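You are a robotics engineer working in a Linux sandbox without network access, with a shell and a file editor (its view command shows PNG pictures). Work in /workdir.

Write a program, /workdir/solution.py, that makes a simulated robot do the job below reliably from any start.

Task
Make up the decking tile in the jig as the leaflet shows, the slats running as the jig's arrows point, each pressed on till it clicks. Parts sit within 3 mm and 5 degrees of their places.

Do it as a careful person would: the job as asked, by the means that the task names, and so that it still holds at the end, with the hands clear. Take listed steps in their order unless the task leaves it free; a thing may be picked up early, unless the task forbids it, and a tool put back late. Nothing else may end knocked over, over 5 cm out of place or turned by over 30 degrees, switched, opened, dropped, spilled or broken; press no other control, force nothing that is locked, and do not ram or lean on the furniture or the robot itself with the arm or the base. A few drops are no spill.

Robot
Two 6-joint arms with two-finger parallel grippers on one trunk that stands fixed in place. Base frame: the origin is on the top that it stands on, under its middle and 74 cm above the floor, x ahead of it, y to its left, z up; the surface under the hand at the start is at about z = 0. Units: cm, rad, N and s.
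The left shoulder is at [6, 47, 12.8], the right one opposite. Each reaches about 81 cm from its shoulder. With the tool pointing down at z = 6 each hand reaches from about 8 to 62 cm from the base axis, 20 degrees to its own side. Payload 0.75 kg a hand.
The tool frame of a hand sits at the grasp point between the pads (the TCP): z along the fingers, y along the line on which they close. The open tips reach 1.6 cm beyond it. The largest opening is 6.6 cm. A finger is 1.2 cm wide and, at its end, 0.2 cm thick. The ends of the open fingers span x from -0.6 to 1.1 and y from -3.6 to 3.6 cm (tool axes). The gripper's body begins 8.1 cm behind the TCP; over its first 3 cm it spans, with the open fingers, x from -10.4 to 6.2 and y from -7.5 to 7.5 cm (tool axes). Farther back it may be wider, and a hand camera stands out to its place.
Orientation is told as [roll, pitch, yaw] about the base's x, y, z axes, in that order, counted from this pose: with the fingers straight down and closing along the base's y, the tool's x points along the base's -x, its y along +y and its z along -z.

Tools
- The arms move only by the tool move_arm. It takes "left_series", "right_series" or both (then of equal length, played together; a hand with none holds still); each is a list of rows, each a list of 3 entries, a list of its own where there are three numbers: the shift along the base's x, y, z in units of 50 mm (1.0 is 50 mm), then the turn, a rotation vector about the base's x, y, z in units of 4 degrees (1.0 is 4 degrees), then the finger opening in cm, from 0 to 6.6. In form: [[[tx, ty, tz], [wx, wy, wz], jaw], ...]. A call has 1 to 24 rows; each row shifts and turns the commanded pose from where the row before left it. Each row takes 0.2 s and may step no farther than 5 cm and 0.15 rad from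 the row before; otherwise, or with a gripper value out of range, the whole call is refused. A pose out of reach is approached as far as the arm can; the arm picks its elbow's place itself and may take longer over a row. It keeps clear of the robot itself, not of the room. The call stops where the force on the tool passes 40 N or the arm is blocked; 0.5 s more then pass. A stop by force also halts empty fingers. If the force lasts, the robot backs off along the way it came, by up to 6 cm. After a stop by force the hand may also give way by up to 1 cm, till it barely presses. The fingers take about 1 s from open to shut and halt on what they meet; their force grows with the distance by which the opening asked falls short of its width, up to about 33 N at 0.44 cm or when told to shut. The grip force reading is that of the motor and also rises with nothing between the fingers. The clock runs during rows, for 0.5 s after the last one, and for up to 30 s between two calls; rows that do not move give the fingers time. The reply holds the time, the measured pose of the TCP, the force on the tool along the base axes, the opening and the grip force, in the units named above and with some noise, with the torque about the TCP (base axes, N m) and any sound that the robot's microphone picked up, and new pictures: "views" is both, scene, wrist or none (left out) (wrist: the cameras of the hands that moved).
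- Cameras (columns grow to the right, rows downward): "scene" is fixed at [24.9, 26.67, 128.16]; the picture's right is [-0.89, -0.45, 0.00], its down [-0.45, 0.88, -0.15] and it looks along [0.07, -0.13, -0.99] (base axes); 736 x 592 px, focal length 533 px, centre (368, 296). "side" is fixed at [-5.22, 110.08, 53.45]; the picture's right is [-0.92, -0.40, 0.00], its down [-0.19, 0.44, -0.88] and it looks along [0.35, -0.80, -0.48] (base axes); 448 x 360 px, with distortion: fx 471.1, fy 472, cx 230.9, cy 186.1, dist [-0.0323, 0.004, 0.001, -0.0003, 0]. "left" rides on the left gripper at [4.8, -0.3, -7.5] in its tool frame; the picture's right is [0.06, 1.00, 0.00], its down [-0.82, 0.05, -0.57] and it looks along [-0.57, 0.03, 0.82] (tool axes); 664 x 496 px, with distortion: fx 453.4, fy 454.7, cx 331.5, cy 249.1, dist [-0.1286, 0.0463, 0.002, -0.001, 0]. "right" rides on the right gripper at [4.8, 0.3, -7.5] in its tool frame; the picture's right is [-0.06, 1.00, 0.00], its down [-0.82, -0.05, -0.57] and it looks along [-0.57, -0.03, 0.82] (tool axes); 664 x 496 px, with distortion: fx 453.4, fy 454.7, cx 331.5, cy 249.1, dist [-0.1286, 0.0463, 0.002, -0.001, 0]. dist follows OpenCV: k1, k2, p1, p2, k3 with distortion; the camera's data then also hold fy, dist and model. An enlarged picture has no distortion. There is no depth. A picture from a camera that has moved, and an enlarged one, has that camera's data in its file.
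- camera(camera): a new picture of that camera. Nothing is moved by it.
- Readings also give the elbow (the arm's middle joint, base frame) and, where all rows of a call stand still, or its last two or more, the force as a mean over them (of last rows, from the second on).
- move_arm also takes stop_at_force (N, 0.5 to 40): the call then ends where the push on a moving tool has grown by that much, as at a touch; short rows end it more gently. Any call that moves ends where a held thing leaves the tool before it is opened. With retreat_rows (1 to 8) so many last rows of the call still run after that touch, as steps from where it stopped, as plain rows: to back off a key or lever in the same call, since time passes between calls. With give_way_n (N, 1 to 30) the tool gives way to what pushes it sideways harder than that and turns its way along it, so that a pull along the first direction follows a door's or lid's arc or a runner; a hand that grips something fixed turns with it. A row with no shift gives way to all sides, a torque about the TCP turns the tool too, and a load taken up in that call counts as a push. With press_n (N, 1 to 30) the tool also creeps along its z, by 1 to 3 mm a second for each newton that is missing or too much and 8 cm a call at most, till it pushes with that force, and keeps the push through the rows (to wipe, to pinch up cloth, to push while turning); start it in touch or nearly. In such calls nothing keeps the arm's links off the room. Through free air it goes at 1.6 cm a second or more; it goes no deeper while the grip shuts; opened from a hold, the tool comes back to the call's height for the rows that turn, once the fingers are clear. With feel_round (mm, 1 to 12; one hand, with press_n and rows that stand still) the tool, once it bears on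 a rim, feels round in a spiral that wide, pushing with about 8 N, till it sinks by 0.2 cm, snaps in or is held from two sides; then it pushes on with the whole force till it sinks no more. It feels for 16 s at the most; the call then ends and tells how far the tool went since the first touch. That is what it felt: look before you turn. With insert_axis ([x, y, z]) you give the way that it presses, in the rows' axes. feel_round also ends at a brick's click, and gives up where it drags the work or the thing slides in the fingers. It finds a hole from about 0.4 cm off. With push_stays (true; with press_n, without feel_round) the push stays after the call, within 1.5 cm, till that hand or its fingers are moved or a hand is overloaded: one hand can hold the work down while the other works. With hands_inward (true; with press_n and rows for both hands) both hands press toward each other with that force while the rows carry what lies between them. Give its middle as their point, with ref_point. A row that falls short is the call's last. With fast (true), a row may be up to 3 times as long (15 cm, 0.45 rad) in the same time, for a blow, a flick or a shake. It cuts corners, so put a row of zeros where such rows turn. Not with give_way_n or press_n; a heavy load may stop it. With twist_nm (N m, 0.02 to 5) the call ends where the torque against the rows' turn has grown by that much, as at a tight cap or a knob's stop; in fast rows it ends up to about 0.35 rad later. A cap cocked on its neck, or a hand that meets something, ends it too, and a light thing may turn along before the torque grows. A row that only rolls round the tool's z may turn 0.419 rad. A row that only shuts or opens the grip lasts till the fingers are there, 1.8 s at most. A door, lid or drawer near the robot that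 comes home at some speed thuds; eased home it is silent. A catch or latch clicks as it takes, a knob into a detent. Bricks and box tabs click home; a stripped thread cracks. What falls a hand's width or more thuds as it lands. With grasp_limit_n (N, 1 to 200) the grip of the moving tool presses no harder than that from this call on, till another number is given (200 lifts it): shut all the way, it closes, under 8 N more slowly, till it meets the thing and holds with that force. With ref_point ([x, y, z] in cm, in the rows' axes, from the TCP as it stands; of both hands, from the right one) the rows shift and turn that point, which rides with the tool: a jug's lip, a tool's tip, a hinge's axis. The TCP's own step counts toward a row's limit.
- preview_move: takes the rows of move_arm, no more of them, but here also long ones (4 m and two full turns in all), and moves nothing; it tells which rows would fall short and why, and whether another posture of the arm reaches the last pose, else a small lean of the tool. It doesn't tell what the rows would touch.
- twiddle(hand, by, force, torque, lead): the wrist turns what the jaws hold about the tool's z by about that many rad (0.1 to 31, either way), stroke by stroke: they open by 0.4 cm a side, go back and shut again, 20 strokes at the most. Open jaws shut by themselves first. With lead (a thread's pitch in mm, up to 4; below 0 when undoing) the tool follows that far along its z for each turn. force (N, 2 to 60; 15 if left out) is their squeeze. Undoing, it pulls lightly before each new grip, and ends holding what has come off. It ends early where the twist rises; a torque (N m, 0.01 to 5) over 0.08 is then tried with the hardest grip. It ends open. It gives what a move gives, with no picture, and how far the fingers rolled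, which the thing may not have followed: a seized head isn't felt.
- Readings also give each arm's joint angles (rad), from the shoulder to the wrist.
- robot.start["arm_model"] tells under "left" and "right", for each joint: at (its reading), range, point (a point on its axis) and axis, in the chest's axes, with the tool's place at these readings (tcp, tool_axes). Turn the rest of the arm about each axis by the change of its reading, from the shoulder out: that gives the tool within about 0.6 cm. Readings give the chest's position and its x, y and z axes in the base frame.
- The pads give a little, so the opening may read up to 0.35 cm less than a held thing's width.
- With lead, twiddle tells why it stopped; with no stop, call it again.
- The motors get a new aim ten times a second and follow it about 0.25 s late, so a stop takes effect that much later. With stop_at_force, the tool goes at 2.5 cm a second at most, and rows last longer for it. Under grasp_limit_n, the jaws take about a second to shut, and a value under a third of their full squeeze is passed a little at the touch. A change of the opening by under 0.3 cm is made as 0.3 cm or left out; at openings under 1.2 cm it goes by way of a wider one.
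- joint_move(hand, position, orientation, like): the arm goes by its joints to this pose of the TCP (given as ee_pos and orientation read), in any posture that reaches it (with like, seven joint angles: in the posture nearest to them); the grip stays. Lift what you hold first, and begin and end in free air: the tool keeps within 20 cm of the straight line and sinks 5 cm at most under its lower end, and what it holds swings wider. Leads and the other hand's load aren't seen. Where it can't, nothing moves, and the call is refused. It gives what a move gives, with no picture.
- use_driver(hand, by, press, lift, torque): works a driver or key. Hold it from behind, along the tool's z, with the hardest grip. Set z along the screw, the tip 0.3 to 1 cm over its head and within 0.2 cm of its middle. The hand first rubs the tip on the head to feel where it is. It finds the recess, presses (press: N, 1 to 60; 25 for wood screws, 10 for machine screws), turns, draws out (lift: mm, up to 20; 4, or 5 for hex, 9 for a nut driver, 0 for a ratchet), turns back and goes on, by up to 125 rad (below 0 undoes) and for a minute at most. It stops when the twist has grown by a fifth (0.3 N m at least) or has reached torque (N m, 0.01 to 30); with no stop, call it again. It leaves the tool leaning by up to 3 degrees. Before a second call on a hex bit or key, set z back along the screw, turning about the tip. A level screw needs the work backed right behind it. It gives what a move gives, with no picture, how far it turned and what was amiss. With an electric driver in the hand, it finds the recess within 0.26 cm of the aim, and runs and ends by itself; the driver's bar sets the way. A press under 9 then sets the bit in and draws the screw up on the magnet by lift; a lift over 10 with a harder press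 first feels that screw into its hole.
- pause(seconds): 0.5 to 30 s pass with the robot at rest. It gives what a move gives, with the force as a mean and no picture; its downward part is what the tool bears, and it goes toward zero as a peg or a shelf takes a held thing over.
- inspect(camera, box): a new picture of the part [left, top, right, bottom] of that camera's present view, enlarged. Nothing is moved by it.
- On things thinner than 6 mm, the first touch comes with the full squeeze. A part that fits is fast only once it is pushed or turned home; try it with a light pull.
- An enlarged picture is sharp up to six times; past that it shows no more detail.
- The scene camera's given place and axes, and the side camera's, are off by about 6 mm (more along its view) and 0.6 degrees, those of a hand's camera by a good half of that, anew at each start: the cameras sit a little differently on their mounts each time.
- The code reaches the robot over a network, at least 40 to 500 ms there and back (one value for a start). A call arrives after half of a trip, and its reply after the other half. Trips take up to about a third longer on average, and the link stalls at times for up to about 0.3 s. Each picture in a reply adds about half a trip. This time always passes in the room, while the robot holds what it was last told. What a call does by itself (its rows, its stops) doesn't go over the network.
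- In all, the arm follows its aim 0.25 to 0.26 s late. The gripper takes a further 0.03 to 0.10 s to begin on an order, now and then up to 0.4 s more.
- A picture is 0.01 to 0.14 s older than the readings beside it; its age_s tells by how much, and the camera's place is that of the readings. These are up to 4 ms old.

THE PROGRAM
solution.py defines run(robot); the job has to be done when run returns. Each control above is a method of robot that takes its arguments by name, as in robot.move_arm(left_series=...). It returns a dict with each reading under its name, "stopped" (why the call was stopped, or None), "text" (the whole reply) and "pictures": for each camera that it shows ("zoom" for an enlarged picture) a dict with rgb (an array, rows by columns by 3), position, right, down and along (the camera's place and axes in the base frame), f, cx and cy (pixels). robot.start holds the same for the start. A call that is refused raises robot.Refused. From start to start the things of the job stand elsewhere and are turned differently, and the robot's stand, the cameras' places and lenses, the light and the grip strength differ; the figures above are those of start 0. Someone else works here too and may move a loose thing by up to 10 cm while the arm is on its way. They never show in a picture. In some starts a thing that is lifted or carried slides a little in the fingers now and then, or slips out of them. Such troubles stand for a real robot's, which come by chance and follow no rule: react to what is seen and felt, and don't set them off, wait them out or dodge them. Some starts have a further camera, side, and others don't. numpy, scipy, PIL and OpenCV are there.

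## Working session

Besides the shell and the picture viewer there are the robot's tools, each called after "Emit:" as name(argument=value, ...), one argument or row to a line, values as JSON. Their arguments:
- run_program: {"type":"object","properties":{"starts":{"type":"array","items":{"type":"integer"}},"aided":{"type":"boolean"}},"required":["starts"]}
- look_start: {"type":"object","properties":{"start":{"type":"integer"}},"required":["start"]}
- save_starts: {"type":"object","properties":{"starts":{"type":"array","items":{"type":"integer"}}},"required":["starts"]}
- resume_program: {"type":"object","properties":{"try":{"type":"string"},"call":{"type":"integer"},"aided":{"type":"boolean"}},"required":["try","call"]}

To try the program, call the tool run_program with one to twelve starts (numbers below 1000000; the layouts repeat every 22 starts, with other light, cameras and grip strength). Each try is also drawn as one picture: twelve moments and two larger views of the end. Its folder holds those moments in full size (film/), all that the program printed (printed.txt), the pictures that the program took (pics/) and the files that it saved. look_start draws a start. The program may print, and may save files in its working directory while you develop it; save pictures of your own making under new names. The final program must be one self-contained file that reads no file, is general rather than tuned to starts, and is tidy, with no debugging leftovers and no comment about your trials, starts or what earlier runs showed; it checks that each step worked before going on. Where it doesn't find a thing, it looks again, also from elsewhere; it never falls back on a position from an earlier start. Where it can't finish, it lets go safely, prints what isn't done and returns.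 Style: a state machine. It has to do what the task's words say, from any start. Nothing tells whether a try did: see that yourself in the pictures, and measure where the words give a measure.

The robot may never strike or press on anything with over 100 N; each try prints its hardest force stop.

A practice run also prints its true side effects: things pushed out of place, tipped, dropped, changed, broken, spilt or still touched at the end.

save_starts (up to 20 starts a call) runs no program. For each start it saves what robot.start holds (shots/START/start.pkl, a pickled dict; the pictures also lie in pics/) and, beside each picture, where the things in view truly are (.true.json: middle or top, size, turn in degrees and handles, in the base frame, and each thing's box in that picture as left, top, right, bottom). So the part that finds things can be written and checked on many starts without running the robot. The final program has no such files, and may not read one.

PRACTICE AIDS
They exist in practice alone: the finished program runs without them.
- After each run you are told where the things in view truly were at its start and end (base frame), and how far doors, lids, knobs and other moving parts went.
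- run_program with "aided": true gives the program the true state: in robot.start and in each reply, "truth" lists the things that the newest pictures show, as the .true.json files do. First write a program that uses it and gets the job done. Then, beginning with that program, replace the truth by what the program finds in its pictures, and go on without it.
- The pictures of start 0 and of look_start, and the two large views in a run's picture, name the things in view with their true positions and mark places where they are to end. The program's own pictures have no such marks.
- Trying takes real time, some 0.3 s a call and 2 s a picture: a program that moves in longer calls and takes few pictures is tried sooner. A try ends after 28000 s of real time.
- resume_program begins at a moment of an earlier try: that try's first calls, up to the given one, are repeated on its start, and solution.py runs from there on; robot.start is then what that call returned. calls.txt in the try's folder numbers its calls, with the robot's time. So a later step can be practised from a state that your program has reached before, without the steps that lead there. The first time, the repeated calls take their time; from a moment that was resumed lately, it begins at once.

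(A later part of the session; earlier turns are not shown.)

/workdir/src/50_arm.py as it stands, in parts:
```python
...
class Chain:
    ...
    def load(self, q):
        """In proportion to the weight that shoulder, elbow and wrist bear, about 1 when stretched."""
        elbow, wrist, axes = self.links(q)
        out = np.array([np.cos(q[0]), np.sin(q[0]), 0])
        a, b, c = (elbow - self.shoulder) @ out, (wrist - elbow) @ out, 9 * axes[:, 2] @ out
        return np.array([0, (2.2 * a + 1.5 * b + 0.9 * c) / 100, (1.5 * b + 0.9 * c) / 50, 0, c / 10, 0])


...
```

```bash
cd /workdir; cat src/30_vision.py
```

```text
# ---------------------------------------------------------------- pictures and model fitting

class View:
    """A picture with its lens."""

    def __init__(self, picture):
        self.rgb = picture['rgb'].astype(np.float32)
        self.size = np.array(self.rgb.shape[1::-1])
        self.focal = np.array([picture['f'], picture.get('fy', picture['f'])])
        self.centre = np.array([picture['cx'], picture['cy']])
        self.lens = np.array(picture.get('dist', np.zeros(5)), float)
        u, _, v = np.linalg.svd(np.array([picture[k] for k in ('right', 'down', 'along')]).T)
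        self.given_pose = frame(u @ v, picture['position'])
        self.tone = cv2.GaussianBlur(np.sqrt(self.rgb + 12), (0, 0), 0.8)
        self.masks = np.zeros((0, 6, 4))  # solids in the way, in the camera's frame

    def project(self, points):
        flat = np.clip(points[..., :2] / np.maximum(points[..., 2:], 1e-3), -1.5, 1.5)
        x, y = flat[..., 0], flat[..., 1]
        r = x * x + y * y
        k1, k2, p1, p2, k3 = self.lens
        gain = 1 + r * (k1 + r * (k2 + r * k3))
        bent = np.stack([x * gain + 2 * p1 * x * y + p2 * (r + 2 * x * x),
                         y * gain + p1 * (r + 2 * y * y) + 2 * p2 * x * y], -1)
        return bent * self.focal + self.centre

    def shows(self, points, solids):
        """Which points (camera frame) are in the picture and behind none of the solids."""
        pixels = self.project(points)
        seen = (points[:, 2] > 2) & (pixels > 4).all(1) & (pixels < self.size - 5).all(1)
        seen[seen] = ~hidden(points[seen], solids)
        return seen

    def ground(self, values, camera, xs, ys, z):
        """An image of this view, resampled on a level grid at height z; NaN where it isn't seen."""
        grid = np.stack(np.broadcast_arrays(xs[:, None], ys, z), -1)
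        points = apply(inverse(camera), grid).astype('f4')
        pixels = self.project(points).astype('f4')
        pixels[points[..., 2] < 2] = -9
        if len(self.masks):
            pixels[hidden(points.reshape(-1, 3), self.masks).reshape(points.shape[:2])] = -9
        return cv2.remap(values, pixels, None, cv2.INTER_LINEAR, borderValue=np.nan)

    def outlines(self, camera, shape, area, z, cell=0.4, yaws=None):
        """Level poses within area (x0, x1, y0, y1) at which the shape stands out, as (score, pose)."""
        if yaws is None:
            yaws = np.arange(0, 2 * np.pi / shape.symmetry - 0.01, np.pi / 36)
        pad = int(np.linalg.norm(shape.probes[..., :2], axis=-1).max() / cell) + 2
        xs, ys = (np.arange(a / cell - pad, b / cell + pad) * cell for a, b in (area[:2], area[2:]))
        tint = cv2.GaussianBlur(np.log(self.rgb + 6) @ shape.tint, (0, 0), 0.7)
        heights = np.round(shape.probes[..., 2], 2)
        layers = {height: self.ground(tint, camera, xs, ys, z + height) for height in np.unique(heights)}
        rows, columns = len(xs) - 2 * pad, len(ys) - 2 * pad
        scores = np.zeros((len(yaws), rows, columns), 'f4')
        for score, yaw in zip(scores, yaws):
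            cells = np.rint((shape.probes @ rot_z(yaw).T)[..., :2] / cell).astype(int) + pad
            for probe, levels in zip(cells, heights):
                inside, above, below = (layers[height][i:i + rows, j:j + columns]
                                        for (i, j), height in zip(probe, levels))
                contrast = np.clip(inside - np.fmin(above, below), -1, 1)
                score += cv2.patchNaNs(contrast, 0.2) / len(cells)
        scores = (scores * 2 + np.roll(scores, 1, 0) + np.roll(scores, -1, 0)) / 4
        best = cv2.GaussianBlur(scores.max(0), (0, 0), 0.6)
        peaks = np.argwhere((best == cv2.dilate(best, np.ones((7, 7)))) & (best > 0.3))
        found = [(scores[:, i, j].max(), level(xs[i + pad], ys[j + pad], z, yaws[scores[:, i, j].argmax()]))
                 for i, j in peaks]
        return sorted(found, key=lambda item: -item[0])

    def steps_across(self, pixels, normals, reach):
        """The clearest colour steps on a line across each edge point: offsets and strengths."""
        offsets = np.arange(-reach - 2, reach + 3)
        tangents = normals[:, ::-1] * (-1, 1)
        strip = 0
        for along in np.linspace(-3, 3, 5):
            grid = (pixels + along * tangents)[:, None] + offsets[:, None] * normals[:, None]
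            strip = strip + cv2.remap(self.tone, grid.astype('f4'), None, cv2.INTER_LINEAR,
                                      borderMode=cv2.BORDER_REPLICATE) / 5
        change = strip[:, 2:] - strip[:, :-2]
        step = np.sqrt(change.mean(2) ** 2 + 2 * change.var(2))
        a, b, c = step[:, :-2], step[:, 1:-1], step[:, 2:]
        place = offsets[2:-2] + 0.5 * (a - c) / np.minimum(a - 2 * b + c, -1e-6)
        strength = np.where((b >= a) & (b > c), np.tanh(np.maximum(b - 0.1, 0) / 0.45), 0)
        best = np.argsort(-strength, 1)[:, :3 + reach // 4]
        return np.take_along_axis(place, best, 1), np.take_along_axis(strength, best, 1)


class Belief:
    """The joint covariance of all that is estimated: arms, cameras, the jig and the parts."""

    def __init__(self):
        self.cov = np.zeros((0, 0))
        self.members = []

    def enrol(self, member, cov):
        index = len(self.cov) + np.arange(len(cov))
        self.cov = np.pad(self.cov, (0, len(cov)))
        self.reset(index, cov)
        self.members.append(member)
        return index

    def reset(self, index, cov):
        self.fade(index, 0)
        self.loosen(index, cov)

    def fade(self, index, keep):
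        self.cov[index] *= keep
        self.cov[:, index] *= keep

    def loosen(self, index, cov):
        self.cov[np.ix_(index, index)] += cov

    def correct(self, step):
        for member in self.members:
            if step[member.index].any():
                member.correct(step[member.index])

    def save(self):
        return self.cov.copy(), [member.state.copy() for member in self.members]

    def restore(self, saved):
        self.cov = saved[0].copy()
        for member, state in zip(self.members, saved[1]):
            member.state = state.copy()


class Body:
    """A rigid thing. Its state is its pose: in the base frame, or in the tool frame of its holder."""

    def __init__(self, belief, kind, shape, pose, cov):
        self.belief, self.kind, self.shape = belief, kind, shape
        self.state, self.holder = pose, None
        self.index = belief.enrol(self, cov)

    @property
    def pose(self):
        return self.holder.tool() @ self.state if self.holder else self.state

    def put(self, state, cov, holder=None):
        self.state, self.holder = state, holder
        self.belief.reset(self.index, cov)

    def correct(self, step):
        self.state = nudge(self.state, step)

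    def solids(self):
        return move_solids(self.pose, self.shape.solids)


class FixedCamera(Body):
    def camera(self):
        return self.state


class Edges:
    """The visible edge points of some bodies, and how they move across their edges with the state."""

    def __init__(self, view, eye, bodies, others):
        to_camera = inverse(eye.camera())
        solids = np.concatenate(
            [view.masks] + [move_solids(to_camera, body.solids()) for body in bodies + others])
        eye_rates = self.rates(eye, bodies)
        columns = []
        for number, body in enumerate(bodies):
            T, shape = to_camera @ body.pose, body.shape
            seen = view.shows(apply(T, shape.points), solids)
            points = shape.points[seen]
            pixels = view.project(apply(T, points))
            flow = np.stack([view.project(apply(T, points + 1e-3 * axis)) - pixels
                             for axis in np.eye(3)], -1) / 1e-3
            tangents = np.einsum('nik,nk->ni', flow, shape.directions[seen])
            scale = np.linalg.norm(tangents, axis=1) + 1e-9
            normals = tangents[:, ::-1] * (1, -1) / scale[:, None]
            across = np.einsum('ni,nik->nk', normals, flow)
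            own = np.c_[across, np.cross(points, across)]
            rates = np.zeros((len(points), len(body.belief.cov)))
            rates[:, body.index] = own
            rates[:, eye.index] = own @ eye_rates[number]
            share = np.minimum(scale * shape.length[seen] / 8, 1)
            crowd = np.bincount(shape.edge[seen], share)[shape.edge[seen]]
            columns.append((pixels, normals, rates, share, share / (0.5 + 0.12 * crowd),
                            np.full(len(points), number)))
        self.pixels, self.normals, self.rates, self.share, self.weight, self.body = (
            np.concatenate(column) for column in zip(*columns))

    @staticmethod
    def rates(eye, bodies):
        """For each body, how its pose before the camera changes with the eye's state."""
        def poses():
            to_camera = inverse(eye.camera())
            return [to_camera @ body.pose for body in bodies]

        state, before, columns = eye.state.copy(), poses(), []
        for step in 1e-4 * np.eye(len(eye.index)):
            eye.correct(step)
            columns.append([difference(a, b) / 1e-4 for a, b in zip(before, poses())])
            eye.state = state.copy()
        return np.transpose(columns, (1, 2, 0))


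def nearest_steps(places, strengths, expected, width):
    """For each expected offset, the step that suits it best and how well."""
    fit = strengths * np.exp(-0.5 * np.square((places - expected[..., None]) / width))
    best = fit.argmax(-1)
    return places[np.arange(len(places)), best], fit.max(-1)


def search(view, edges, cov, tries=2500):
    """The likeliest state step, sought from many guesses across the whole uncertainty."""
    values, vectors = np.linalg.eigh(cov)
    root = vectors * np.sqrt(np.maximum(values, 0))
    pick = slice(None, None, 1 + len(edges.share) // 450)
    share, motion = edges.share[pick], edges.rates[pick] @ root
    _, sizes, modes = np.linalg.svd(motion / np.sqrt(len(share)), full_matrices=False)
    modes = modes[:max(1, min(12, (sizes > 0.15).sum()))]
    motion = motion @ modes.T
    doubt = np.sqrt(np.square(motion).sum(1).mean())
    reach = int(np.clip(3.2 * doubt + 5, 8, 110))
    places, strengths = view.steps_across(edges.pixels[pick], edges.normals[pick], reach)
    rng = np.random.default_rng(len(share))
    guesses = rng.normal(size=(tries, len(modes))) * rng.uniform(0.3, 1.4, (tries, 1))
    guesses[0] = 0
    rows, grid = np.arange(len(share)), np.arange(-reach, reach + 1.0)[:, None]
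    widths = np.geomspace(np.clip(doubt / 3, 2.5, 9), 1.3, 5)
    for width, keep in zip(widths, (250, 120, 60, 30, 15)):
        target, fit = nearest_steps(places, strengths, np.repeat(grid, len(share), 1), width)
        for stage in range(4):
            cell = np.clip(np.rint(guesses @ motion.T).astype(int), -reach, reach) + reach
            score = (fit[cell, rows] * share).sum(1) - 0.6 * np.square(guesses).sum(1)
            order = np.argsort(-score)[:keep]
            guesses, cell = guesses[order], cell[order]
            if stage < 3:
                pull = (fit[cell, rows] * share / (2 * width ** 2))[..., None] * motion
                normal = pull.transpose(0, 2, 1) @ motion + np.eye(len(modes))
                guesses = np.linalg.solve(normal, pull.transpose(0, 2, 1) @ target[cell, rows][..., None])[..., 0]
    return root @ modes.T @ guesses[0]


def fit(view, eye, bodies, others=(), seek=()):
    """Update the belief from the edges of the bodies; others only hide them.

    seek holds the groups of bodies that are searched for first. Returns for each body the share
    of its edges that was found, and how much edge was in view.
    """
    belief, others = bodies[0].belief, list(others)
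    total = np.zeros(len(belief.cov))
    for group in seek:
        for narrowing in (1, 0.08):
            edges = Edges(view, eye, group, others + [b for b in bodies if b not in group])
            if len(edges.share) > 8:
                step = search(view, edges, narrowing * belief.cov)
                belief.correct(step)
                total += step
    for widths in ((3, 2.2, 1.6), (1.5, 1.2, 1.2)):
        edges = Edges(view, eye, bodies, others)
        if len(edges.share) < 8:
            return {body: (0.0, 0.0) for body in bodies}
        places, strengths = view.steps_across(edges.pixels, edges.normals, 8)
        step = np.zeros(len(total))
        for width in widths:
            target, match = nearest_steps(places, strengths, edges.rates @ step, width)
            pull = edges.rates.T * (match * edges.weight)
            information = pull @ edges.rates
            cov = np.linalg.solve(np.eye(len(total)) + belief.cov @ information, belief.cov)
            step = cov @ (pull @ target + information @ total) - total
        belief.correct(step)
        total += step
    belief.cov = (cov + cov.T) / 2
    found = np.minimum(match / 0.5, 1) * edges.share
    result = {}
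    for number, body in enumerate(bodies):
        amount = edges.share[edges.body == number].sum()
        result[body] = (found[edges.body == number].sum() / max(amount, 1e-9), amount)
    return result
```

```bash
cd /workdir; cat src/50_arm.py; cat dev/lib.py
```

```text
# ---------------------------------------------------------------- the arms

class Chain:
    """Kinematics of one arm: waist, shoulder, elbow, forearm roll, wrist pitch, wrist roll."""

    def __init__(self, model, chest):
        points = np.array(model['point'])
        upper = points[3] - points[1]
        self.shoulder = np.array(chest) + points[1]
        self.upper = np.linalg.norm(upper)
        self.fore = np.linalg.norm(points[5] - points[3])
        self.hand = np.linalg.norm(model['tcp'] - points[5])
        forward = np.cross(model['axis'][1], (0, 0, 1))
        self.crook = np.arctan2(upper @ forward, upper[2]) - model['at'][1]
        self.low, self.high = np.array(model['range'])[[0, 1, 3, 4, 5, 6]].T

    def links(self, q):
        """The places of the elbow and the wrist, and the tool's axes."""
        waist = rot_z(q[0])
        elbow = self.shoulder + self.upper * (waist @ rot_y(q[1] + self.crook))[:, 2]
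        forearm = waist @ rot_y(q[1] + q[2])
        return elbow, elbow + self.fore * forearm[:, 2], forearm @ rot_z(q[3]) @ rot_y(q[4]) @ rot_z(q[5])

    def forward(self, q):
        _, wrist, axes = self.links(q)
        return frame(axes, wrist + self.hand * axes[:, 2])

    def stretch(self, T):
        return np.linalg.norm(T[:3, 3] - self.hand * T[:3, 2] - self.shoulder)

    def joints(self, T):
        wrist = T[:3, 3] - self.hand * T[:3, 2] - self.shoulder
        a, b = self.upper, self.fore
        d = min(np.linalg.norm(wrist), a + b - 1e-6)
        waist, dip = np.arctan2(wrist[1], wrist[0]), np.arctan2(np.hypot(*wrist[:2]), wrist[2])
        upper = dip - np.arccos(np.clip((a * a + d * d - b * b) / (2 * a * d), -1, 1)) - self.crook
        fore = dip + np.arccos(np.clip((b * b + d * d - a * a) / (2 * b * d), -1, 1))
        M = (rot_z(waist) @ rot_y(fore)).T @ T[:3, :3]
        return np.array([waist, upper, fore - upper, np.arctan2(M[1, 2], M[0, 2]),
                         np.arccos(np.clip(M[2, 2], -1, 1)), np.arctan2(M[2, 1], -M[2, 0])])

    def load(self, q):
        """In proportion to the weight that shoulder, elbow and wrist bear, about 1 when stretched."""
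        elbow, wrist, axes = self.links(q)
        out = np.array([np.cos(q[0]), np.sin(q[0]), 0])
        a, b, c = (elbow - self.shoulder) @ out, (wrist - elbow) @ out, 9 * axes[:, 2] @ out
        return np.array([0, (2.2 * a + 1.5 * b + 0.9 * c) / 100, (1.5 * b + 0.9 * c) / 50, 0, c / 10, 0])


class Arm:
    """One arm with its camera. Its state is what the readings miss: joint offsets, the joints'
    bending under load, a passing error of the tool's pose, and the camera's seat."""

    OFFSET, BEND, SLACK, MOUNT = slice(0, 6), slice(6, 12), slice(12, 18), slice(18, 24)
    SLACK_COV = spread(0.06, 0.06, 0.003, 0.003)
    PLAY = np.array([2.0, 11.5, 7.0, 2.5, 3.5, 3.0]) * 1e-3  # half of each joint's dead band
    SAG = np.array([0, 17.0, 8.0, 0, 2.0, 0]) * 1e-3
    JERK = np.array([1.5, 2.0, 2.5, 1.5, 1.7, 1.5]) * 1e-3  # scatter of a joint that breaks loose

    def __init__(self, robot, side, belief):
        self.robot, self.side, self.belief = robot, side, belief
        self.chain = Chain(robot.start['arm_model'][side], robot.start['chest position'])
        self.read(robot.start)
        self.seat = inverse(self.chain.forward(self.q)) @ View(robot.start['pictures'][side]).given_pose
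        self.state = np.zeros(24)
        doubt = np.r_[0.012, 0.012, 0.018, 0.04, 0.04, 0.04, 0, 0.008, 0.01, 0, 0.012, 0,
                      np.sqrt(np.diag(self.SLACK_COV)), [0.3] * 3, [0.006] * 3]
        self.index = belief.enrol(self, np.diag(doubt ** 2))
        self.restart()
        self.aim = self.q - self.SAG
        self.jaw = FULL_OPEN
        self.looked_from = self.q
        self.sounds = ''

    def correct(self, step):
        self.state = self.state + step

    def read(self, reply):
        roll, pitch, yaw = reply[self.side + '_orientation']
        pose = frame(rot_z(yaw) @ rot_y(pitch) @ rot_x(roll) @ DOWN, reply[self.side + '_ee_pos'])
        self.q = self.chain.joints(pose)
        self.opening = reply[self.side + '_grip_width']
        self.reply = reply

    def error(self, q):
        return self.state[self.OFFSET] + self.state[self.BEND] * self.chain.load(q)

    def tool(self, q=None):
        """The tool's true pose at these readings."""
        q = self.q if q is None else q
        return nudge(self.chain.forward(q + self.error(q)), self.state[self.SLACK])

    def camera(self):
        return self.tool() @ nudge(self.seat, self.state[self.MOUNT])

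    def joints(self, T):
        """The readings at which the tool is truly at T."""
        q = self.chain.joints(T @ inverse(nudge(np.eye(4), self.state[self.SLACK])))
        return q - self.error(q)

    def send(self, rows, **options):
        """Play rows of (shift, turn); those beyond one call's length go first, without the options."""
        series = [[list(shift / 5), list(np.degrees(turn) / 4), self.jaw] for shift, turn in rows]
        self.sounds, self.short = '', False
        while series and not self.short:
            count = (len(series) - 1) % 24 + 1
            batch, series = series[:count], series[count:]
            self.read(self.robot.move_arm(**{self.side + '_series': batch}, **({} if series else options)))
            self.sounds += ' '.join(line for line in self.reply['text'].splitlines() if line.startswith('heard'))
            self.short = bool(self.reply['stopped']) or 'out of reach' in self.reply['text']
        if self.short:
            self.restart()
        return not self.short

    def restart(self):
        """The robot has changed the commanded pose itself: count on from where the arm is."""
        self.lead, self.goal, self.aim = np.zeros(6), self.q, self.q

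    def follow(self, path, rest=0, touching=False, **options):
        """Go through these readings, one per row, leading each joint by its dead band.

        A move that ends in free air also tells how far the joints trail their aim.
        """
        rows = []
        for q in path:
            self.lead = np.where(np.abs(q - self.goal) > 2e-4, np.sign(q - self.goal), self.lead)
            aim = q - self.SAG + self.PLAY * self.lead
            A, B = self.chain.forward(self.aim), self.chain.forward(aim)
            shift, turn = B[:3, 3] - A[:3, 3], rotation_vector(B[:3, :3] @ A[:3, :3].T)
            parts = int(max(np.linalg.norm(shift) / 4.9, np.linalg.norm(turn) / 0.148)) + 1
            rows += [(shift / parts, turn / parts)] * parts
            self.aim, self.goal = aim, q
        done = self.send(rows + [(np.zeros(3), np.zeros(3))] * rest, **options)
        if done and not touching:
            self.aim, self.goal = self.q - self.SAG + self.PLAY * self.lead, self.q
        return done

    def rows_between(self, a, b, step):
        """Readings from a to b, straight in joint space, at most step apart."""
        poses = [self.chain.forward(a + (b - a) * t) for t in np.linspace(0, 1, 5)]
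        moves = np.array([difference(A, B) for A, B in zip(poses, poses[1:])])
        count = 4 * max(np.linalg.norm(moves[:, :3], axis=1).max() / step,
                        np.linalg.norm(moves[:, 3:], axis=1).max() / 0.125)
        return [a + (b - a) * t for t in np.linspace(0, 1, int(count) + 2)[1:]]

    def travel(self, stations, step=3.5, **options):
        path, before = [], self.q
        for q in stations:
            path += self.rows_between(before, q, step)
            before = q
        return self.follow(path, **options)

    def line(self, T, step=1.0, **options):
        """Take the tool straight to T."""
        start = self.tool()
        move = difference(start, T)
        count = int(max(np.linalg.norm(move[:3]) / step, np.linalg.norm(move[3:]) / 0.1)) + 1
        return self.follow([self.joints(nudge(start, move * k / count)) for k in range(1, count + 1)],
                           **options)

    def settle(self, T, part, tolerance, tries=6):
        """Bring a frame that rides on the tool (part) to T, within the six tolerances.

        Joints stick and then jump, so each correction uses only those that promise a gain.
        """
        for attempt in range(tries + 1):
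            miss = difference(T, self.tool() @ part) / tolerance
            if np.abs(miss).max() < 1 or attempt == tries:
                break
            rates = np.array([difference(T, self.tool(self.q + 1e-4 * axis) @ part) / tolerance - miss
                              for axis in np.eye(6)]).T / 1e-4
            options = []
            for used in itertools.product((False, True), repeat=6):
                if any(used):
                    A = rates * used
                    step = -np.linalg.solve(A.T @ A + 100 * np.eye(6), A.T @ miss)
                    cost = np.square(miss + A @ step).sum() + np.square(A * self.JERK).sum()
                    options.append((cost, step))
            if not self.follow([self.q + min(options, key=lambda option: option[0])[1]]):
                break
        return np.abs(miss).max()

    def grip(self, opening, **options):
        self.jaw = float(np.clip(opening, 0, FULL_OPEN))
        return self.send([(np.zeros(3), np.zeros(3))], **options)

    def view(self):
        """The picture that came with the last move, or else a new one."""
        if self.side not in self.reply['pictures']:
            self.grip(self.jaw, views='wrist')
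        view = View(self.reply['pictures'].pop(self.side))
        view.masks = move_solids(inverse(self.camera()) @ self.tool(), finger_solids(self.opening))
        keep = np.exp(-np.linalg.norm((self.q - self.looked_from) * (2, 2, 2, 1, 1, 0.5)) - 0.02)
        self.state[self.SLACK] *= keep
        self.belief.fade(self.index[self.SLACK], keep)
        self.belief.loosen(self.index[self.SLACK], (1 - keep ** 2) * self.SLACK_COV)
        self.looked_from = self.q
        return view

import glob,sys,pickle,time
for _f in sorted(glob.glob('/workdir/src/*.py')): exec(compile(open(_f).read(),_f,'exec'))
np.set_printoptions(precision=2,suppress=True,linewidth=200)
def overlay(view,eye,bodies,others=(),g=.65):
    im=(255*(view.rgb/255.)**g).astype('u1'); e=Edges(view,eye,list(bodies),list(others))
    if len(e.pixels):
        pl,st=view.steps_across(e.pixels,e.normals,8); _,m=nearest_steps(pl,st,np.zeros(len(pl)),1.2)
        for u,k in zip(e.pixels,m): cv2.circle(im,(int(u[0]*8),int(u[1]*8)),8,(0,255,0) if k>.25 else (255,0,255),-1,cv2.LINE_AA,3)
    return im
def montage(ims,nc,sc,name='/workdir/tmp/a.png'):
    ims=[cv2.resize(i,(int(664*sc),int(496*sc)),interpolation=cv2.INTER_AREA) for i in ims]
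    while len(ims)%nc: ims.append(ims[0]*0)
    cv2.imwrite(name,np.vstack([np.hstack(ims[k:k+nc]) for k in range(0,len(ims),nc)])[...,::-1])
ARROWS={(1,1):0,(-1,-1):0,(1,-1):np.pi/2,(-1,1):np.pi/2}
import os,io
class Rec:
    """counts calls, keeps the replies"""
    def __init__(s,robot,n=0):
        s._r=robot; s.n=n; s.start=robot.start; s.Refused=robot.Refused; s.log=[]
    def __getattr__(s,name):
        f=getattr(s._r,name)
        def call(**k):
            r=f(**k); s.n+=1
            s.log.append((s.n,name,k,{a:b for a,b in r.items() if a!='pictures'})); return r
        return call
def save_state(robot,obj,name):
    class P(pickle.Pickler):
        def persistent_id(s,o): return 'robot' if o is robot else None
    with open(name,'wb') as f: P(f).dump(obj)
def load_state(robot,name):
    class U(pickle.Unpickler):
        def persistent_load(s,i): return robot
    return U(open(name,'rb')).load()
def mm(d): return np.round(np.r_[d[:3]*10,np.degrees(d[3:])],2)
def show(T): return np.round(np.r_[T[:3,3],np.degrees([heading(T),lean(T)])],2)
def hand(x,y,z,yaw=0,pitch=0):
    return frame(rot_z(yaw)@rot_y(pitch)@DOWN,(x,y,z))@frame(origin=-TIP)
```

```bash
cd /workdir; cat dev/ex1.py; cat tmp/det.py; cat dev/ov.py
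```

```text
from lib import *
class X:
    def __init__(s,robot):
        s.R=robot; s.B=B=Belief(); s.L=Arm(robot,'left',B); s.Rt=Arm(robot,'right',B); s.k=0
        s.jig=Body(B,'jig',jig_shape(ARROWS),level(38.5,9.5,1.45),spread(1,.05,.002,.02))
        s.fing=Body(B,'f',finger_shape(6.6),np.eye(4),np.zeros((6,6)))
        s.parts=[]
    def part(s,kind,x,y,yaw):
        b=Body(s.B,kind,SHAPES[kind],level(x,y,0,np.radians(yaw)),spread(.3,.01,.001,.04)); s.parts.append(b); return b
    def look(s,a,bodies,seek=(),tag=''):
        v=a.view(); T0=[inverse(a.camera())@b.pose for b in bodies]
        oth=[b for b in s.parts+[s.jig] if b not in bodies]
        r=fit(v,a,bodies,oth,seek); s.k+=1
        print(' look',s.k,tag,'#',s.R.n,*[(b.kind,np.round(r[b],2).tolist(),mm(difference(T,inverse(a.camera())@b.pose)).tolist()) for b,T in zip(bodies,T0)])
        cv2.imwrite('ov%03d.png'%s.k,overlay(v,a,bodies,oth)[...,::-1]); return r
    def go(s,a,T,tag='',line=False,**k):
        if line: a.line(T,**k)
        else: a.travel([a.joints(T)],**k)
        print('go',tag,'miss(base)',np.round(10*(apply(a.tool(),TIP)-apply(T,TIP)),1),mm(difference(T,a.tool()))[3:],'F',a.reply[a.side+'_wrist_force'],a.reply['stopped'] or '',a.sounds)
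    def calib(s,a,yaws):
        for i,(x,y,z,yaw,p) in enumerate(yaws):
            J=s.jig.pose; s.go(a,hand(J[0,3]+x,J[1,3]+y,z,np.radians(yaw),np.radians(p)),'cal',rest=2,views='wrist')
            if i==0:
                pic=a.reply['pictures'][a.side]; v=View(pic); s.fing.holder=a; s.fing.shape=finger_shape(a.opening)
                print(fit(v,a,[s.fing],seek=[[s.fing]]).values())
            s.look(a,[s.jig],[[s.jig]])
        print('offsets',a.state[:6]*1e3,'jig',show(s.jig.pose))
    def settle(s,a,T,part=np.eye(4),tol=(.06,.06,.08,.015,.015,.01)):
        n=s.R.n; m=a.settle(T,part,np.array(tol)); print('settle',round(m,2),'calls',s.R.n-n,mm(difference(T,a.tool()@part)))
    def take(s,a,b,G,opening,limit=200):
        a.jaw=opening
        for _ in range(3):
            s.go(a,raised(b.pose@G,8),'over',rest=2,views='wrist'); r=s.look(a,[b],[[b]])
            if r[b][0]<.6: s.truth(a,b); continue
            s.go(a,raised(b.pose@G,3),'near',line=True,rest=2,views='wrist'); r=s.look(a,[b],[[b]])
            if r[b][0]>.6: break
            s.truth(a,b)
        s.go(a,raised(b.pose@G,.3),'down',line=True)
        s.settle(a,b.pose@G,tol=(.1,.1,.06,.02,.02,.02))
        a.grip(0,grasp_limit_n=limit,views='wrist'); print('grip',a.opening,a.reply[a.side+'_finger_force'],a.reply['stopped'])
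        s.B.loosen(b.index,spread(.1,.02,.005,.03)); s.look(a,[b],[[b]],'gripped')
        b.put(inverse(a.tool())@b.pose,spread(.08,.04,.02,.01),a)
        print('in hand',mm(difference(inverse(G),b.state)))
        s.go(a,raised(a.tool(),6),'lift',line=True,step=2,rest=2,views='wrist'); s.look(a,[b],[[b]],'lifted'); print(a.opening)
    def truth(s,a,b):
        t=a.reply['truth']; t=t if isinstance(t,list) else t['things']
        t=min((k for k in t if b.kind in k['name']),key=lambda k:np.linalg.norm(np.array(k['centre'][:2])-b.pose[:2,3]))
        y=heading(b.pose); y+=wrap(np.radians(t['yaw'])-y,np.pi); b.put(level(*t['centre'][:2],0,y),spread(.5,.01,.001,.04)); print('TRUTH',t)
    def ck(s,name):
        for a in (s.L,s.Rt): a.reply={k:(v if k!='pictures' else {}) for k,v in a.reply.items()}
        save_state(s.R,s,name+'.pkl'); print('CHECKPOINT',name,s.R.n); pickle.dump(s.R.log,open('log.pkl','wb'))


def put_mat(x,a,m,G0):
    j=x.parts[0]; goal=lambda:x.jig.pose@G0
    x.go(a,raised(goal(),5)@inverse(m.state),'carry',rest=2,views='wrist'); x.look(a,[m,x.jig],[[m],[x.jig]])
    x.go(a,raised(goal(),2.5)@inverse(m.state),'low',line=True,rest=2,views='wrist'); x.look(a,[m,x.jig],[[m]])
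    x.settle(a,raised(goal(),1.7),m.state,(.06,.06,.1,.015,.015,.006))
    x.go(a,raised(goal(),-.1)@inverse(m.state),'in',line=True,step=.4,touching=True,rest=2); print(mm(difference(goal(),m.pose)))
    a.grip(3.0)
    m.put(goal(),spread(.1,.2,.03,.02))
    x.go(a,raised(a.tool(),7),'up',line=True,rest=2,views='wrist'); x.look(a,[m,x.jig],[[m]]); print('mat',mm(difference(goal(),m.pose)))
def txt(a): return ' | '.join(l for l in a.reply['text'].splitlines() if not l.startswith(('right' if a.side=='left' else 'left','chest','time')) and 'joint' not in l and 'elbow' not in l)



def run(robot):
    R=Rec(robot,171); x=load_state(R,'/workdir/runs/011_start0/dragged.pkl'); a=x.L; r=x.Rt; d=x.parts[-1]
    for jaw,yaw in ((6.6,-.4),(0,1.17)):
        a.jaw=jaw; x.go(a,hand(25,55,15,yaw),'show',rest=5)
        v=View(robot.start['pictures']['side'] if 'side' in robot.start['pictures'] else R.camera(camera='side')['pictures']['side']); c=v.project(apply(inverse(v.given_pose),apply(a.tool(),(0,0,-9))))
        p=R.inspect(camera='side',box=[int(c[0]-125),int(c[1]-100),int(c[0]+125),int(c[1]+100)])['pictures']['zoom']
        pickle.dump((p,a.tool(),a.chain.forward(a.q)),open('side%d.pkl'%jaw,'wb'))
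    x.go(a,hand(25,50,20),'park')
    for p in (50,55,60):
        x.go(r,hand(66,-47,5,0,-np.radians(p)),'above',rest=1)
        x.go(r,hand(66,-47,.6,0,-np.radians(p)),'low %d'%p,line=True,step=.5,touching=True,rest=2)
        x.go(r,hand(66,-47,5,0,-np.radians(p)),'above',line=True)
    yaw=heading(d.pose)+np.pi/2; u=np.array([np.cos(yaw),np.sin(yaw),0]); yaw-=.15
    p=apply(d.pose,(0,1.8,0))+2.7*u
    x.go(r,hand(*p[:2],4,yaw,-.8),'above',rest=2)
    x.go(r,hand(*p[:2],.75,yaw,-.8),'down',line=True,step=.5,touching=True,rest=2,views='wrist')
    for k in (1,2,3):
        r.follow([r.joints(hand(*(p-(4*k-4+j)*u)[:2],.75,yaw,-.8)) for j in (1,2,3,4)],touching=True,views='wrist'); print(r.reply['right_wrist_force'],apply(r.tool(),TIP),[(t['centre'],t['yaw'],t['tilt']) for t in r.reply['truth'] if t['centre'][0]>52 and t['centre'][1]<-25])
    x.go(r,raised(r.tool(),6),'up',line=True,rest=2,views='wrist')
    e=x.part('dark',68.3,-15.6,32)
    x.take(r,e,hand(-1,0,.75,0,-.7),5.6)
    G=level(50,-52,0,-.3)
    x.go(r,raised(G,4)@inverse(e.state),'carry',rest=2,views='wrist'); x.B.loosen(e.index,spread(.3,.3,.05,.02)); x.look(r,[e],[[e]])
    x.go(r,G@inverse(e.state),'put',line=True,touching=True,rest=2); r.grip(5.6); e.put(G,spread(.2,.01,.001,.03))
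    x.go(r,raised(r.tool(),6),'up',line=True,rest=2,views='wrist'); x.look(r,[e],[[e]])
    x.ck('hooked')
import sys,json; sys.path.insert(0,'dev')
from lib import *
def truth(s):
    d=json.load(open(f'shots/{s}/pics/000_scene.true.json')); d=d['things']
    K={'corner joiner':'joiner','tile mat':'mat','dark slat':'dark','pale slat':'pale'}
    return [(K[t['name']],level(*t['centre'][:2],0,np.radians(t['yaw']))) for t in d]
if __name__=='__main__':
  for s in map(int,sys.argv[1:]):
    st=pickle.load(open(f'shots/{s}/start.pkl','rb')); v=View(st['pictures']['scene']); C=v.given_pose; tr=truth(s); t=time.time()
    A=(-8,88,-78,78)
    j=v.outlines(C,SHAPES['jig'],A,1.4,.6); l=v.outlines(C,SHAPES['leaflet'],(30,85,-45,45),0,.7,np.radians(np.arange(-30,31,2.5)))
    print(s,'jig',[(round(float(a),2),show(b)[[0,1,3]].tolist()) for a,b in j[:2]],'leaf',[(round(float(a),2),show(b)[[0,1,3]].tolist()) for a,b in l[:2]])
    for k in ('joiner','mat','pale','dark'):
        f=v.outlines(C,SHAPES[k],A,0); good=[];bad=[]
        for a,T in f[:30]:
            m=[P for kk,P in tr if kk==k and apart(P,T)<2.5 and abs(wrap(heading(P)-heading(T),2*np.pi/SHAPES[k].symmetry))<.2]
            if m: good.append(round(float(a),2))
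            elif not any(apart(P,T)<5 for kk,P in tr if kk==k): bad.append((round(float(a),2),np.round(T[:2,3]).tolist()))
        print('   ',k,sum(kk==k for kk,_ in tr),good,'bad',bad[:3])
    print('    %.1fs'%(time.time()-t))
import sys,glob,cv2,numpy as np
import os; os.system("rm -f /workdir/tmp/a.png")
run=glob.glob('/workdir/runs/%s*'%sys.argv[1])[0]; ks=sys.argv[2].split(','); nc=int(sys.argv[3]) if len(sys.argv)>3 else 3; sc=float(sys.argv[4]) if len(sys.argv)>4 else .7
ims=[]
for k in ks:
    f=glob.glob('%s/ov%03d*'%(run,int(k)))[0] if k.isdigit() else glob.glob('%s/pics/%03d_*png'%(run,int(k[1:])))[0]
    im=cv2.imread(f)
    if not k.isdigit(): im=(255*(im/255.)**.65).astype('u1')
    im=cv2.resize(im,(int(664*sc),int(496*sc)),interpolation=cv2.INTER_AREA); cv2.putText(im,k,(5,20),0,.6,(0,255,255),2); ims.append(im)
while len(ims)%nc: ims.append(ims[0]*0)
cv2.imwrite('/workdir/tmp/a.png',np.vstack([np.hstack(ims[k:k+nc]) for k in range(0,len(ims),nc)]))
```

View /workdir/start0/pics/000_scene.png

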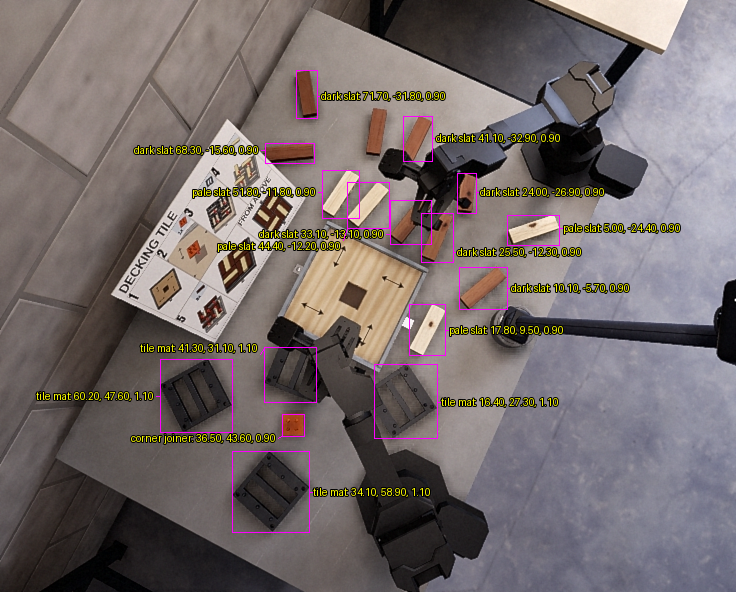

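View /workdir/tmp/top.png

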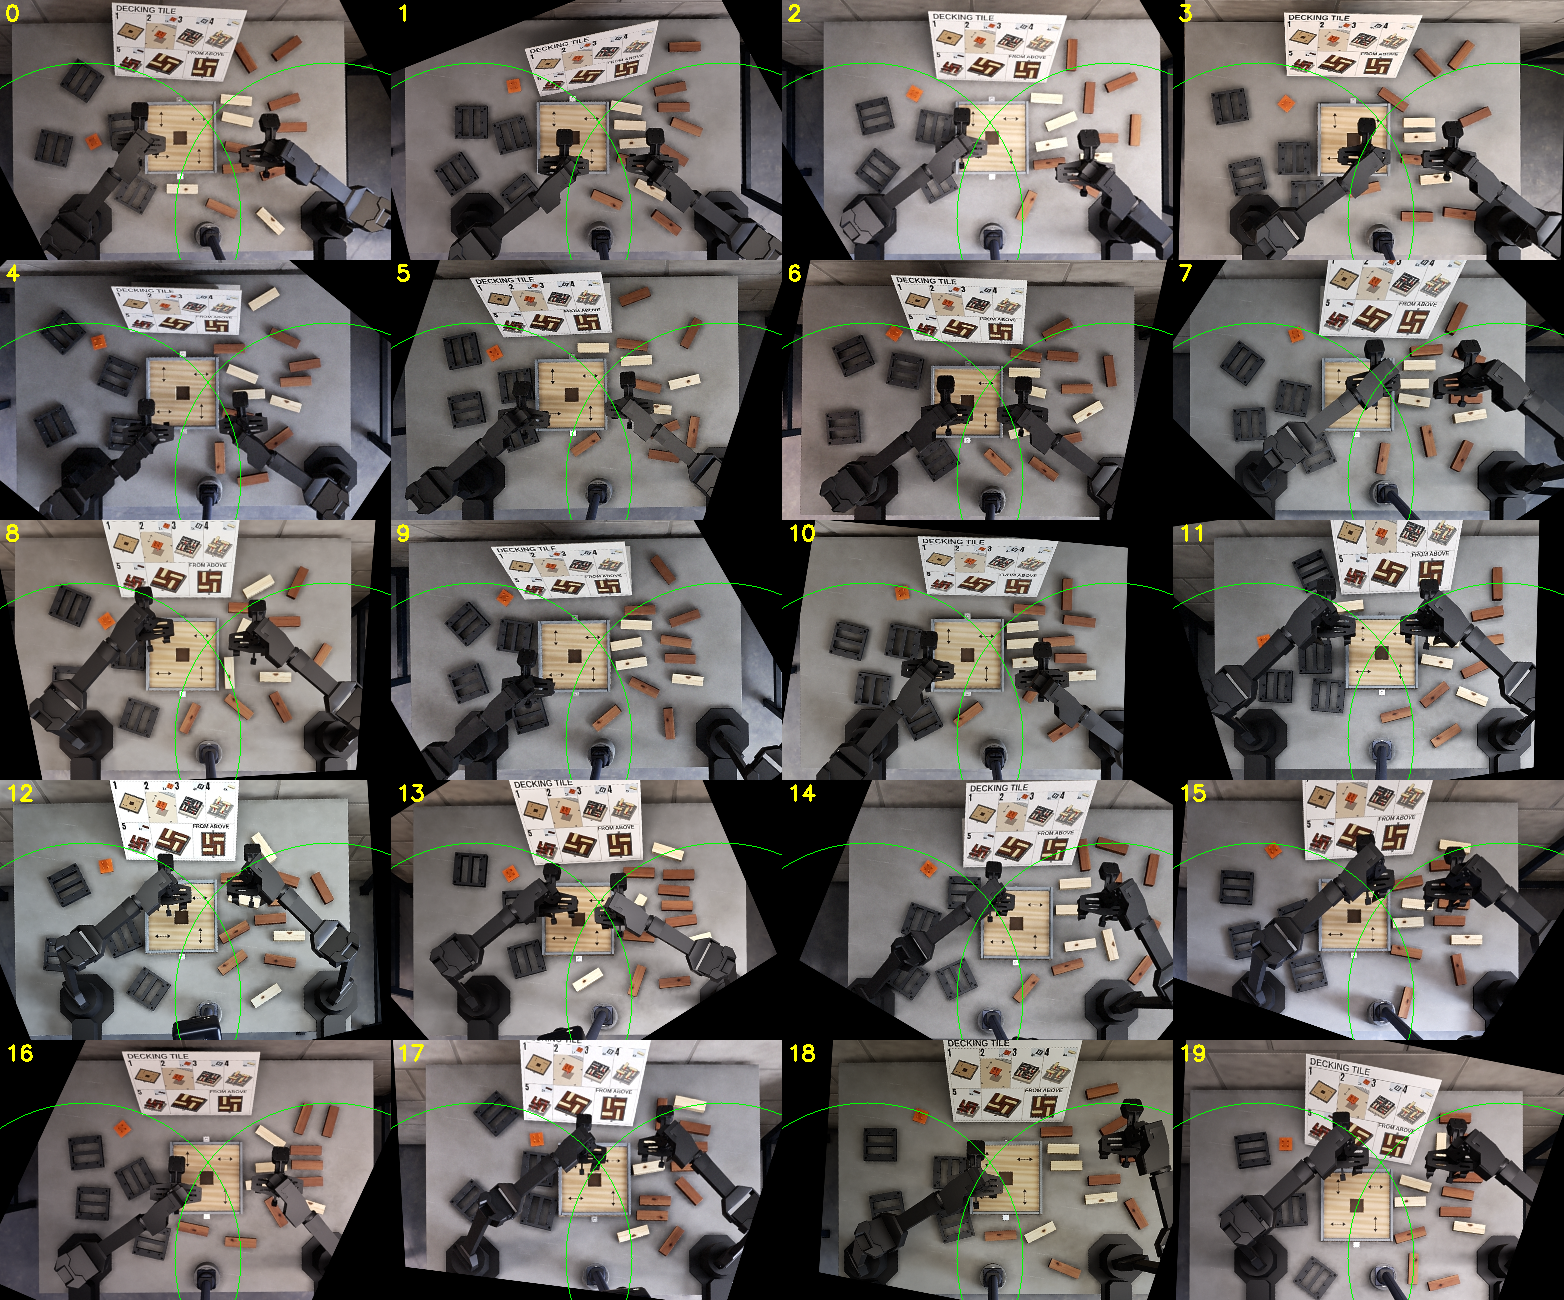

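```bash
cd /workdir; cat tmp/col.py; cat tmp/leaf.py; python -c "
import json;d=json.load(open('shots/0/pics/000_scene.true.json'));print(d.keys());[print(t) for t in d['things'][:14]]"; ls shots/0/pics shots/1/pics
```

```text
import sys; sys.path.insert(0,'dev')
from vis import *
import pickle,json,glob
np.set_printoptions(precision=2,suppress=True,linewidth=200)
im=np.full((700,1500,3),255,'u1'); cols={'dark slat':(0,0,160),'pale slat':(0,200,200),'corner joiner':(0,120,255),'tile mat':(0,0,0),'table':(200,200,200),'floor':(0,180,0)}
for k in list(range(20))+list(range(22,42)):
    s=pickle.load(open(f'shots/{k}/start.pkl','rb'))
    for cam in ('scene','left','right'):
        v=View(s['pictures'][cam]); L=np.log(cv2.blur(v.rgb.astype('f4'),(3,3))+6)
        F=np.dstack([L[...,0]-L[...,1],L[...,1]-L[...,2],L.mean(2)])
        th=json.load(open(f'shots/{k}/pics/000_{cam}.true.json'))['things']
        m=(abs(F[...,0]-.03)<.12)&(abs(F[...,1]-.02)<.12)&(F[...,2]>4.2)&(F[...,2]<5.3)
        ref=np.median(F[m],0)
        def put(name,f):
            f=f-ref; cv2.circle(im,(int(150+f[0]*500),int(550-f[1]*500)),2,cols[name],-1); cv2.circle(im,(int(900+(f[0]+f[1])*300),int(250-f[2]*250)),2,cols[name],-1)
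        for t in th:
            T=inv(v.pose)@tf(rz(np.radians(t['yaw'])),t['centre'])
            P={'dark slat':[(x,y,.9) for x in (-4,-2,0,2,4) for y in (-.5,.5)],'corner joiner':[(x,y,-.5) for x in (-1,0,1) for y in (-1,0,1)],'tile mat':[(x,y,.3) for x in (-4.9,4.9) for y in (-4,-2,0,2,4)]}[t['name'].replace('pale','dark')]
            u=v.project(apply(T,P)).astype(int)
            if (u<0).any() or (u>=[v.w,v.h]).any(): continue
            f=F[u[:,1],u[:,0]]
            if f.std(0)[2]<.2 and (t['name']=='tile mat' or (f[:,0]+f[:,1]).min()>.12): put(t['name'],np.median(f,0))
        if cam=='scene':
            jy=0 if k%22 in (11,16,17) else 10
            for nm,P in (('table',[(x,y,0) for x in (10,30,50,70) for y in (-55,-20,20,60)]),('floor',[(38+x,jy+y,1.4) for x in (-9,-4,4,9) for y in (-4,4)])):
                for u in v.project(apply(inv(v.pose),P)).astype(int):
                    if (u>=0).all() and (u<[v.w,v.h]).all() and F[u[1],u[0],2]>4.2 and (nm=='floor' or abs(F[u[1],u[0],:2]-ref[:2]).sum()<.2): put(nm,F[u[1],u[0]])
        if k<8: print(k,cam,ref)
for i in range(11):
    cv2.line(im,(150+50*i,0),(150+50*i,700),(230,230,230)); cv2.line(im,(0,550-50*i),(750,550-50*i),(230,230,230)); cv2.line(im,(900+60*i,0),(900+60*i,700),(230,230,230)); cv2.line(im,(800,50*i),(1500,50*i),(230,230,230))
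cv2.imwrite('tmp/a.png',im)
import sys; sys.path.insert(0,'tmp')
from cal import *
C={8:[(209,30),(475,43),(453,197),(231,197)],17:[(230,121),(464,109),(457,249),(248,262)],12:[(294,37),(513,79),(481,214),(286,175)],18:[(209,74),(467,28),(466,179),(252,218)],19:[(232,43),(494,45),(475,200),(254,199)],
0:[(111,295),(227,120),(305,198),(215,343)],1:[(400,534),(130,488),(198,396),(406,430)],5:[(468,53),(557,258),(461,310),(390,134)],6:[(524,126),(573,349),(464,363),(429,185)],16:[(486,68),(597,301),(481,335),(395,150)],4:[(574,347),(401,489),(350,422),(500,307)]}
for k,c in C.items():
    v=View(pickle.load(open(f'shots/{k}/start.pkl','rb'))['pictures']['scene'])
    def res(x):
        T=tf(rz(x[2])@ry(-x[3]),(x[0],x[1],.2)); W,H=x[4:]
        return (v.project(apply(inv(v.pose)@T,[(H,W/2,0),(H,-W/2,0),(0,-W/2,0),(0,W/2,0)]))-c).ravel()
    s=least_squares(res,[60,10,0,.8,40,25]); print(k,s.x[:2],np.degrees(s.x[2:4]),s.x[4:],abs(s.fun).max().round(1))
# arrows
p=dict(a=12.6,b=13.0,c=13.79,h1=.56,h2=.98,pt=2.77,pi=2.58,pc=.25,pd=.25,ac=7.35,al=2.95,ah=1.2,aw=.8)
sh=jig(p,None); items=[]
for l,v,occ,M in load('005_start0',['jig'])[:11]:
    T=inv(v.pose)@tf(None,(38,10,1.2))
    T=search(v,T,sh,occ,camsig(T,v)); T,q=refine(v,T,sh,occ); print(round(q,2),end=' '); items.append([v,T,occ])
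p=bundle(jig,p,items,fixed=['a'],its=4)
dict_keys(['time_s', 'things'])
{'name': 'corner joiner', 'centre': [36.5, 43.6, 0.9], 'size': [5.0, 5.0, 1.8], 'yaw': -63.0, 'tilt': 0, 'foot_top_z': [0.0, 1.8], 'box': [282, 414, 304, 436]}
{'name': 'tile mat', 'centre': [34.1, 58.9, 1.1], 'size': [12.4, 12.4, 2.2], 'yaw': 76.0, 'tilt': 0, 'foot_top_z': [0.0, 2.2], 'box': [232, 451, 309, 532]}
{'name': 'tile mat', 'centre': [16.4, 27.3, 1.1], 'size': [12.4, 12.4, 2.2], 'yaw': -120.0, 'tilt': 0, 'foot_top_z': [0.0, 2.2], 'box': [374, 364, 437, 438]}
{'name': 'tile mat', 'centre': [41.3, 31.1, 1.1], 'size': [12.4, 12.4, 2.2], 'yaw': 5.0, 'tilt': 0, 'foot_top_z': [0.0, 2.2], 'box': [264, 347, 316, 402]}
{'name': 'tile mat', 'centre': [60.2, 47.6, 1.1], 'size': [12.4, 12.4, 2.2], 'yaw': 56.0, 'tilt': 0, 'foot_top_z': [0.0, 2.2], 'box': [160, 359, 232, 432]}
{'name': 'dark slat', 'centre': [25.5, -12.3, 0.9], 'size': [12.0, 3.6, 1.8], 'yaw': -87.0, 'tilt': 0, 'foot_top_z': [0.0, 1.8], 'box': [421, 213, 453, 262]}
{'name': 'pale slat', 'centre': [5.0, -24.4, 0.9], 'size': [12.0, 3.6, 1.8], 'yaw': -135.0, 'tilt': 0, 'foot_top_z': [0.0, 1.8], 'box': [507, 215, 559, 245]}
{'name': 'dark slat', 'centre': [41.1, -32.9, 0.9], 'size': [12.0, 3.6, 1.8], 'yaw': 91.0, 'tilt': 0, 'foot_top_z': [0.0, 1.8], 'box': [403, 116, 432, 161]}
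{'name': 'dark slat', 'centre': [68.3, -15.6, 0.9], 'size': [12.0, 3.6, 1.8], 'yaw': 32.0, 'tilt': 0, 'foot_top_z': [0.0, 1.8], 'box': [265, 143, 314, 163]}
{'name': 'pale slat', 'centre': [51.8, -11.8, 0.9], 'size': [12.0, 3.6, 1.8], 'yaw': -96.0, 'tilt': 0, 'foot_top_z': [0.0, 1.8], 'box': [322, 170, 359, 218]}
{'name': 'dark slat', 'centre': [24.0, -26.9, 0.9], 'size': [12.0, 3.6, 1.8], 'yaw': -71.0, 'tilt': 0, 'foot_top_z': [0.0, 1.8], 'box': [457, 173, 476, 213]}
{'name': 'dark slat', 'centre': [33.1, -13.1, 0.9], 'size': [12.0, 3.6, 1.8], 'yaw': 78.0, 'tilt': 0, 'foot_top_z': [0.0, 1.8], 'box': [390, 200, 431, 244]}
{'name': 'pale slat', 'centre': [44.4, -12.2, 0.9], 'size': [12.0, 3.6, 1.8], 'yaw': -103.0, 'tilt': 0, 'foot_top_z': [0.0, 1.8], 'box': [347, 182, 389, 228]}
{'name': 'dark slat', 'centre': [10.1, -5.7, 0.9], 'size': [12.0, 3.6, 1.8], 'yaw': 66.0, 'tilt': 0, 'foot_top_z': [0.0, 1.8], 'box': [459, 267, 507, 309]}
shots/0/pics:
000_left.json
000_left.png
000_left.true.json
000_right.json
000_right.png
000_right.true.json
000_scene.json
000_scene.png
000_scene.true.json
000_side.json
000_side.png
000_side.true.json

shots/1/pics:
000_left.json
000_left.png
000_left.true.json
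000_right.json
000_right.png
000_right.true.json
000_scene.json
000_scene.png
000_scene.true.json
000_side.json
000_side.png
000_side.true.json
```

```bash
cd /workdir; ls runs; ls runs/002*/pics runs/003*/pics | head -60
```

```text
002_start0
004_start0
005_start0
006_start0
007_start0
008_start0
009_start0
010_start0
011_start0
012_start0
runs/002_start0/pics:
000_left.json
000_left.png
000_right.json
000_right.png
000_scene.json
000_scene.png
000_side.json
000_side.png
001_zoom.json
001_zoom.png
002_zoom.json
002_zoom.png
003_zoom.json
003_zoom.png
004_zoom.json
004_zoom.png
005_zoom.json
005_zoom.png
006_zoom.json
006_zoom.png
007_zoom.json
007_zoom.png
009_zoom.json
009_zoom.png
010_zoom.json
010_zoom.pngls: cannot access 'runs/003*/pics': No such file or directory
```

```bash
cd /workdir; python - <<'E'
import cv2,numpy as np,glob
fs=sorted(glob.glob('runs/002_start0/pics/*zoom.png'))
ims=[cv2.resize(cv2.imread(f),(520,400),interpolation=cv2.INTER_AREA) for f in fs[:9]]
cv2.imwrite('tmp/a.png',np.vstack([np.hstack(ims[k:k+3]) for k in (0,3,6)]))
E
```

```text
(no output)
```

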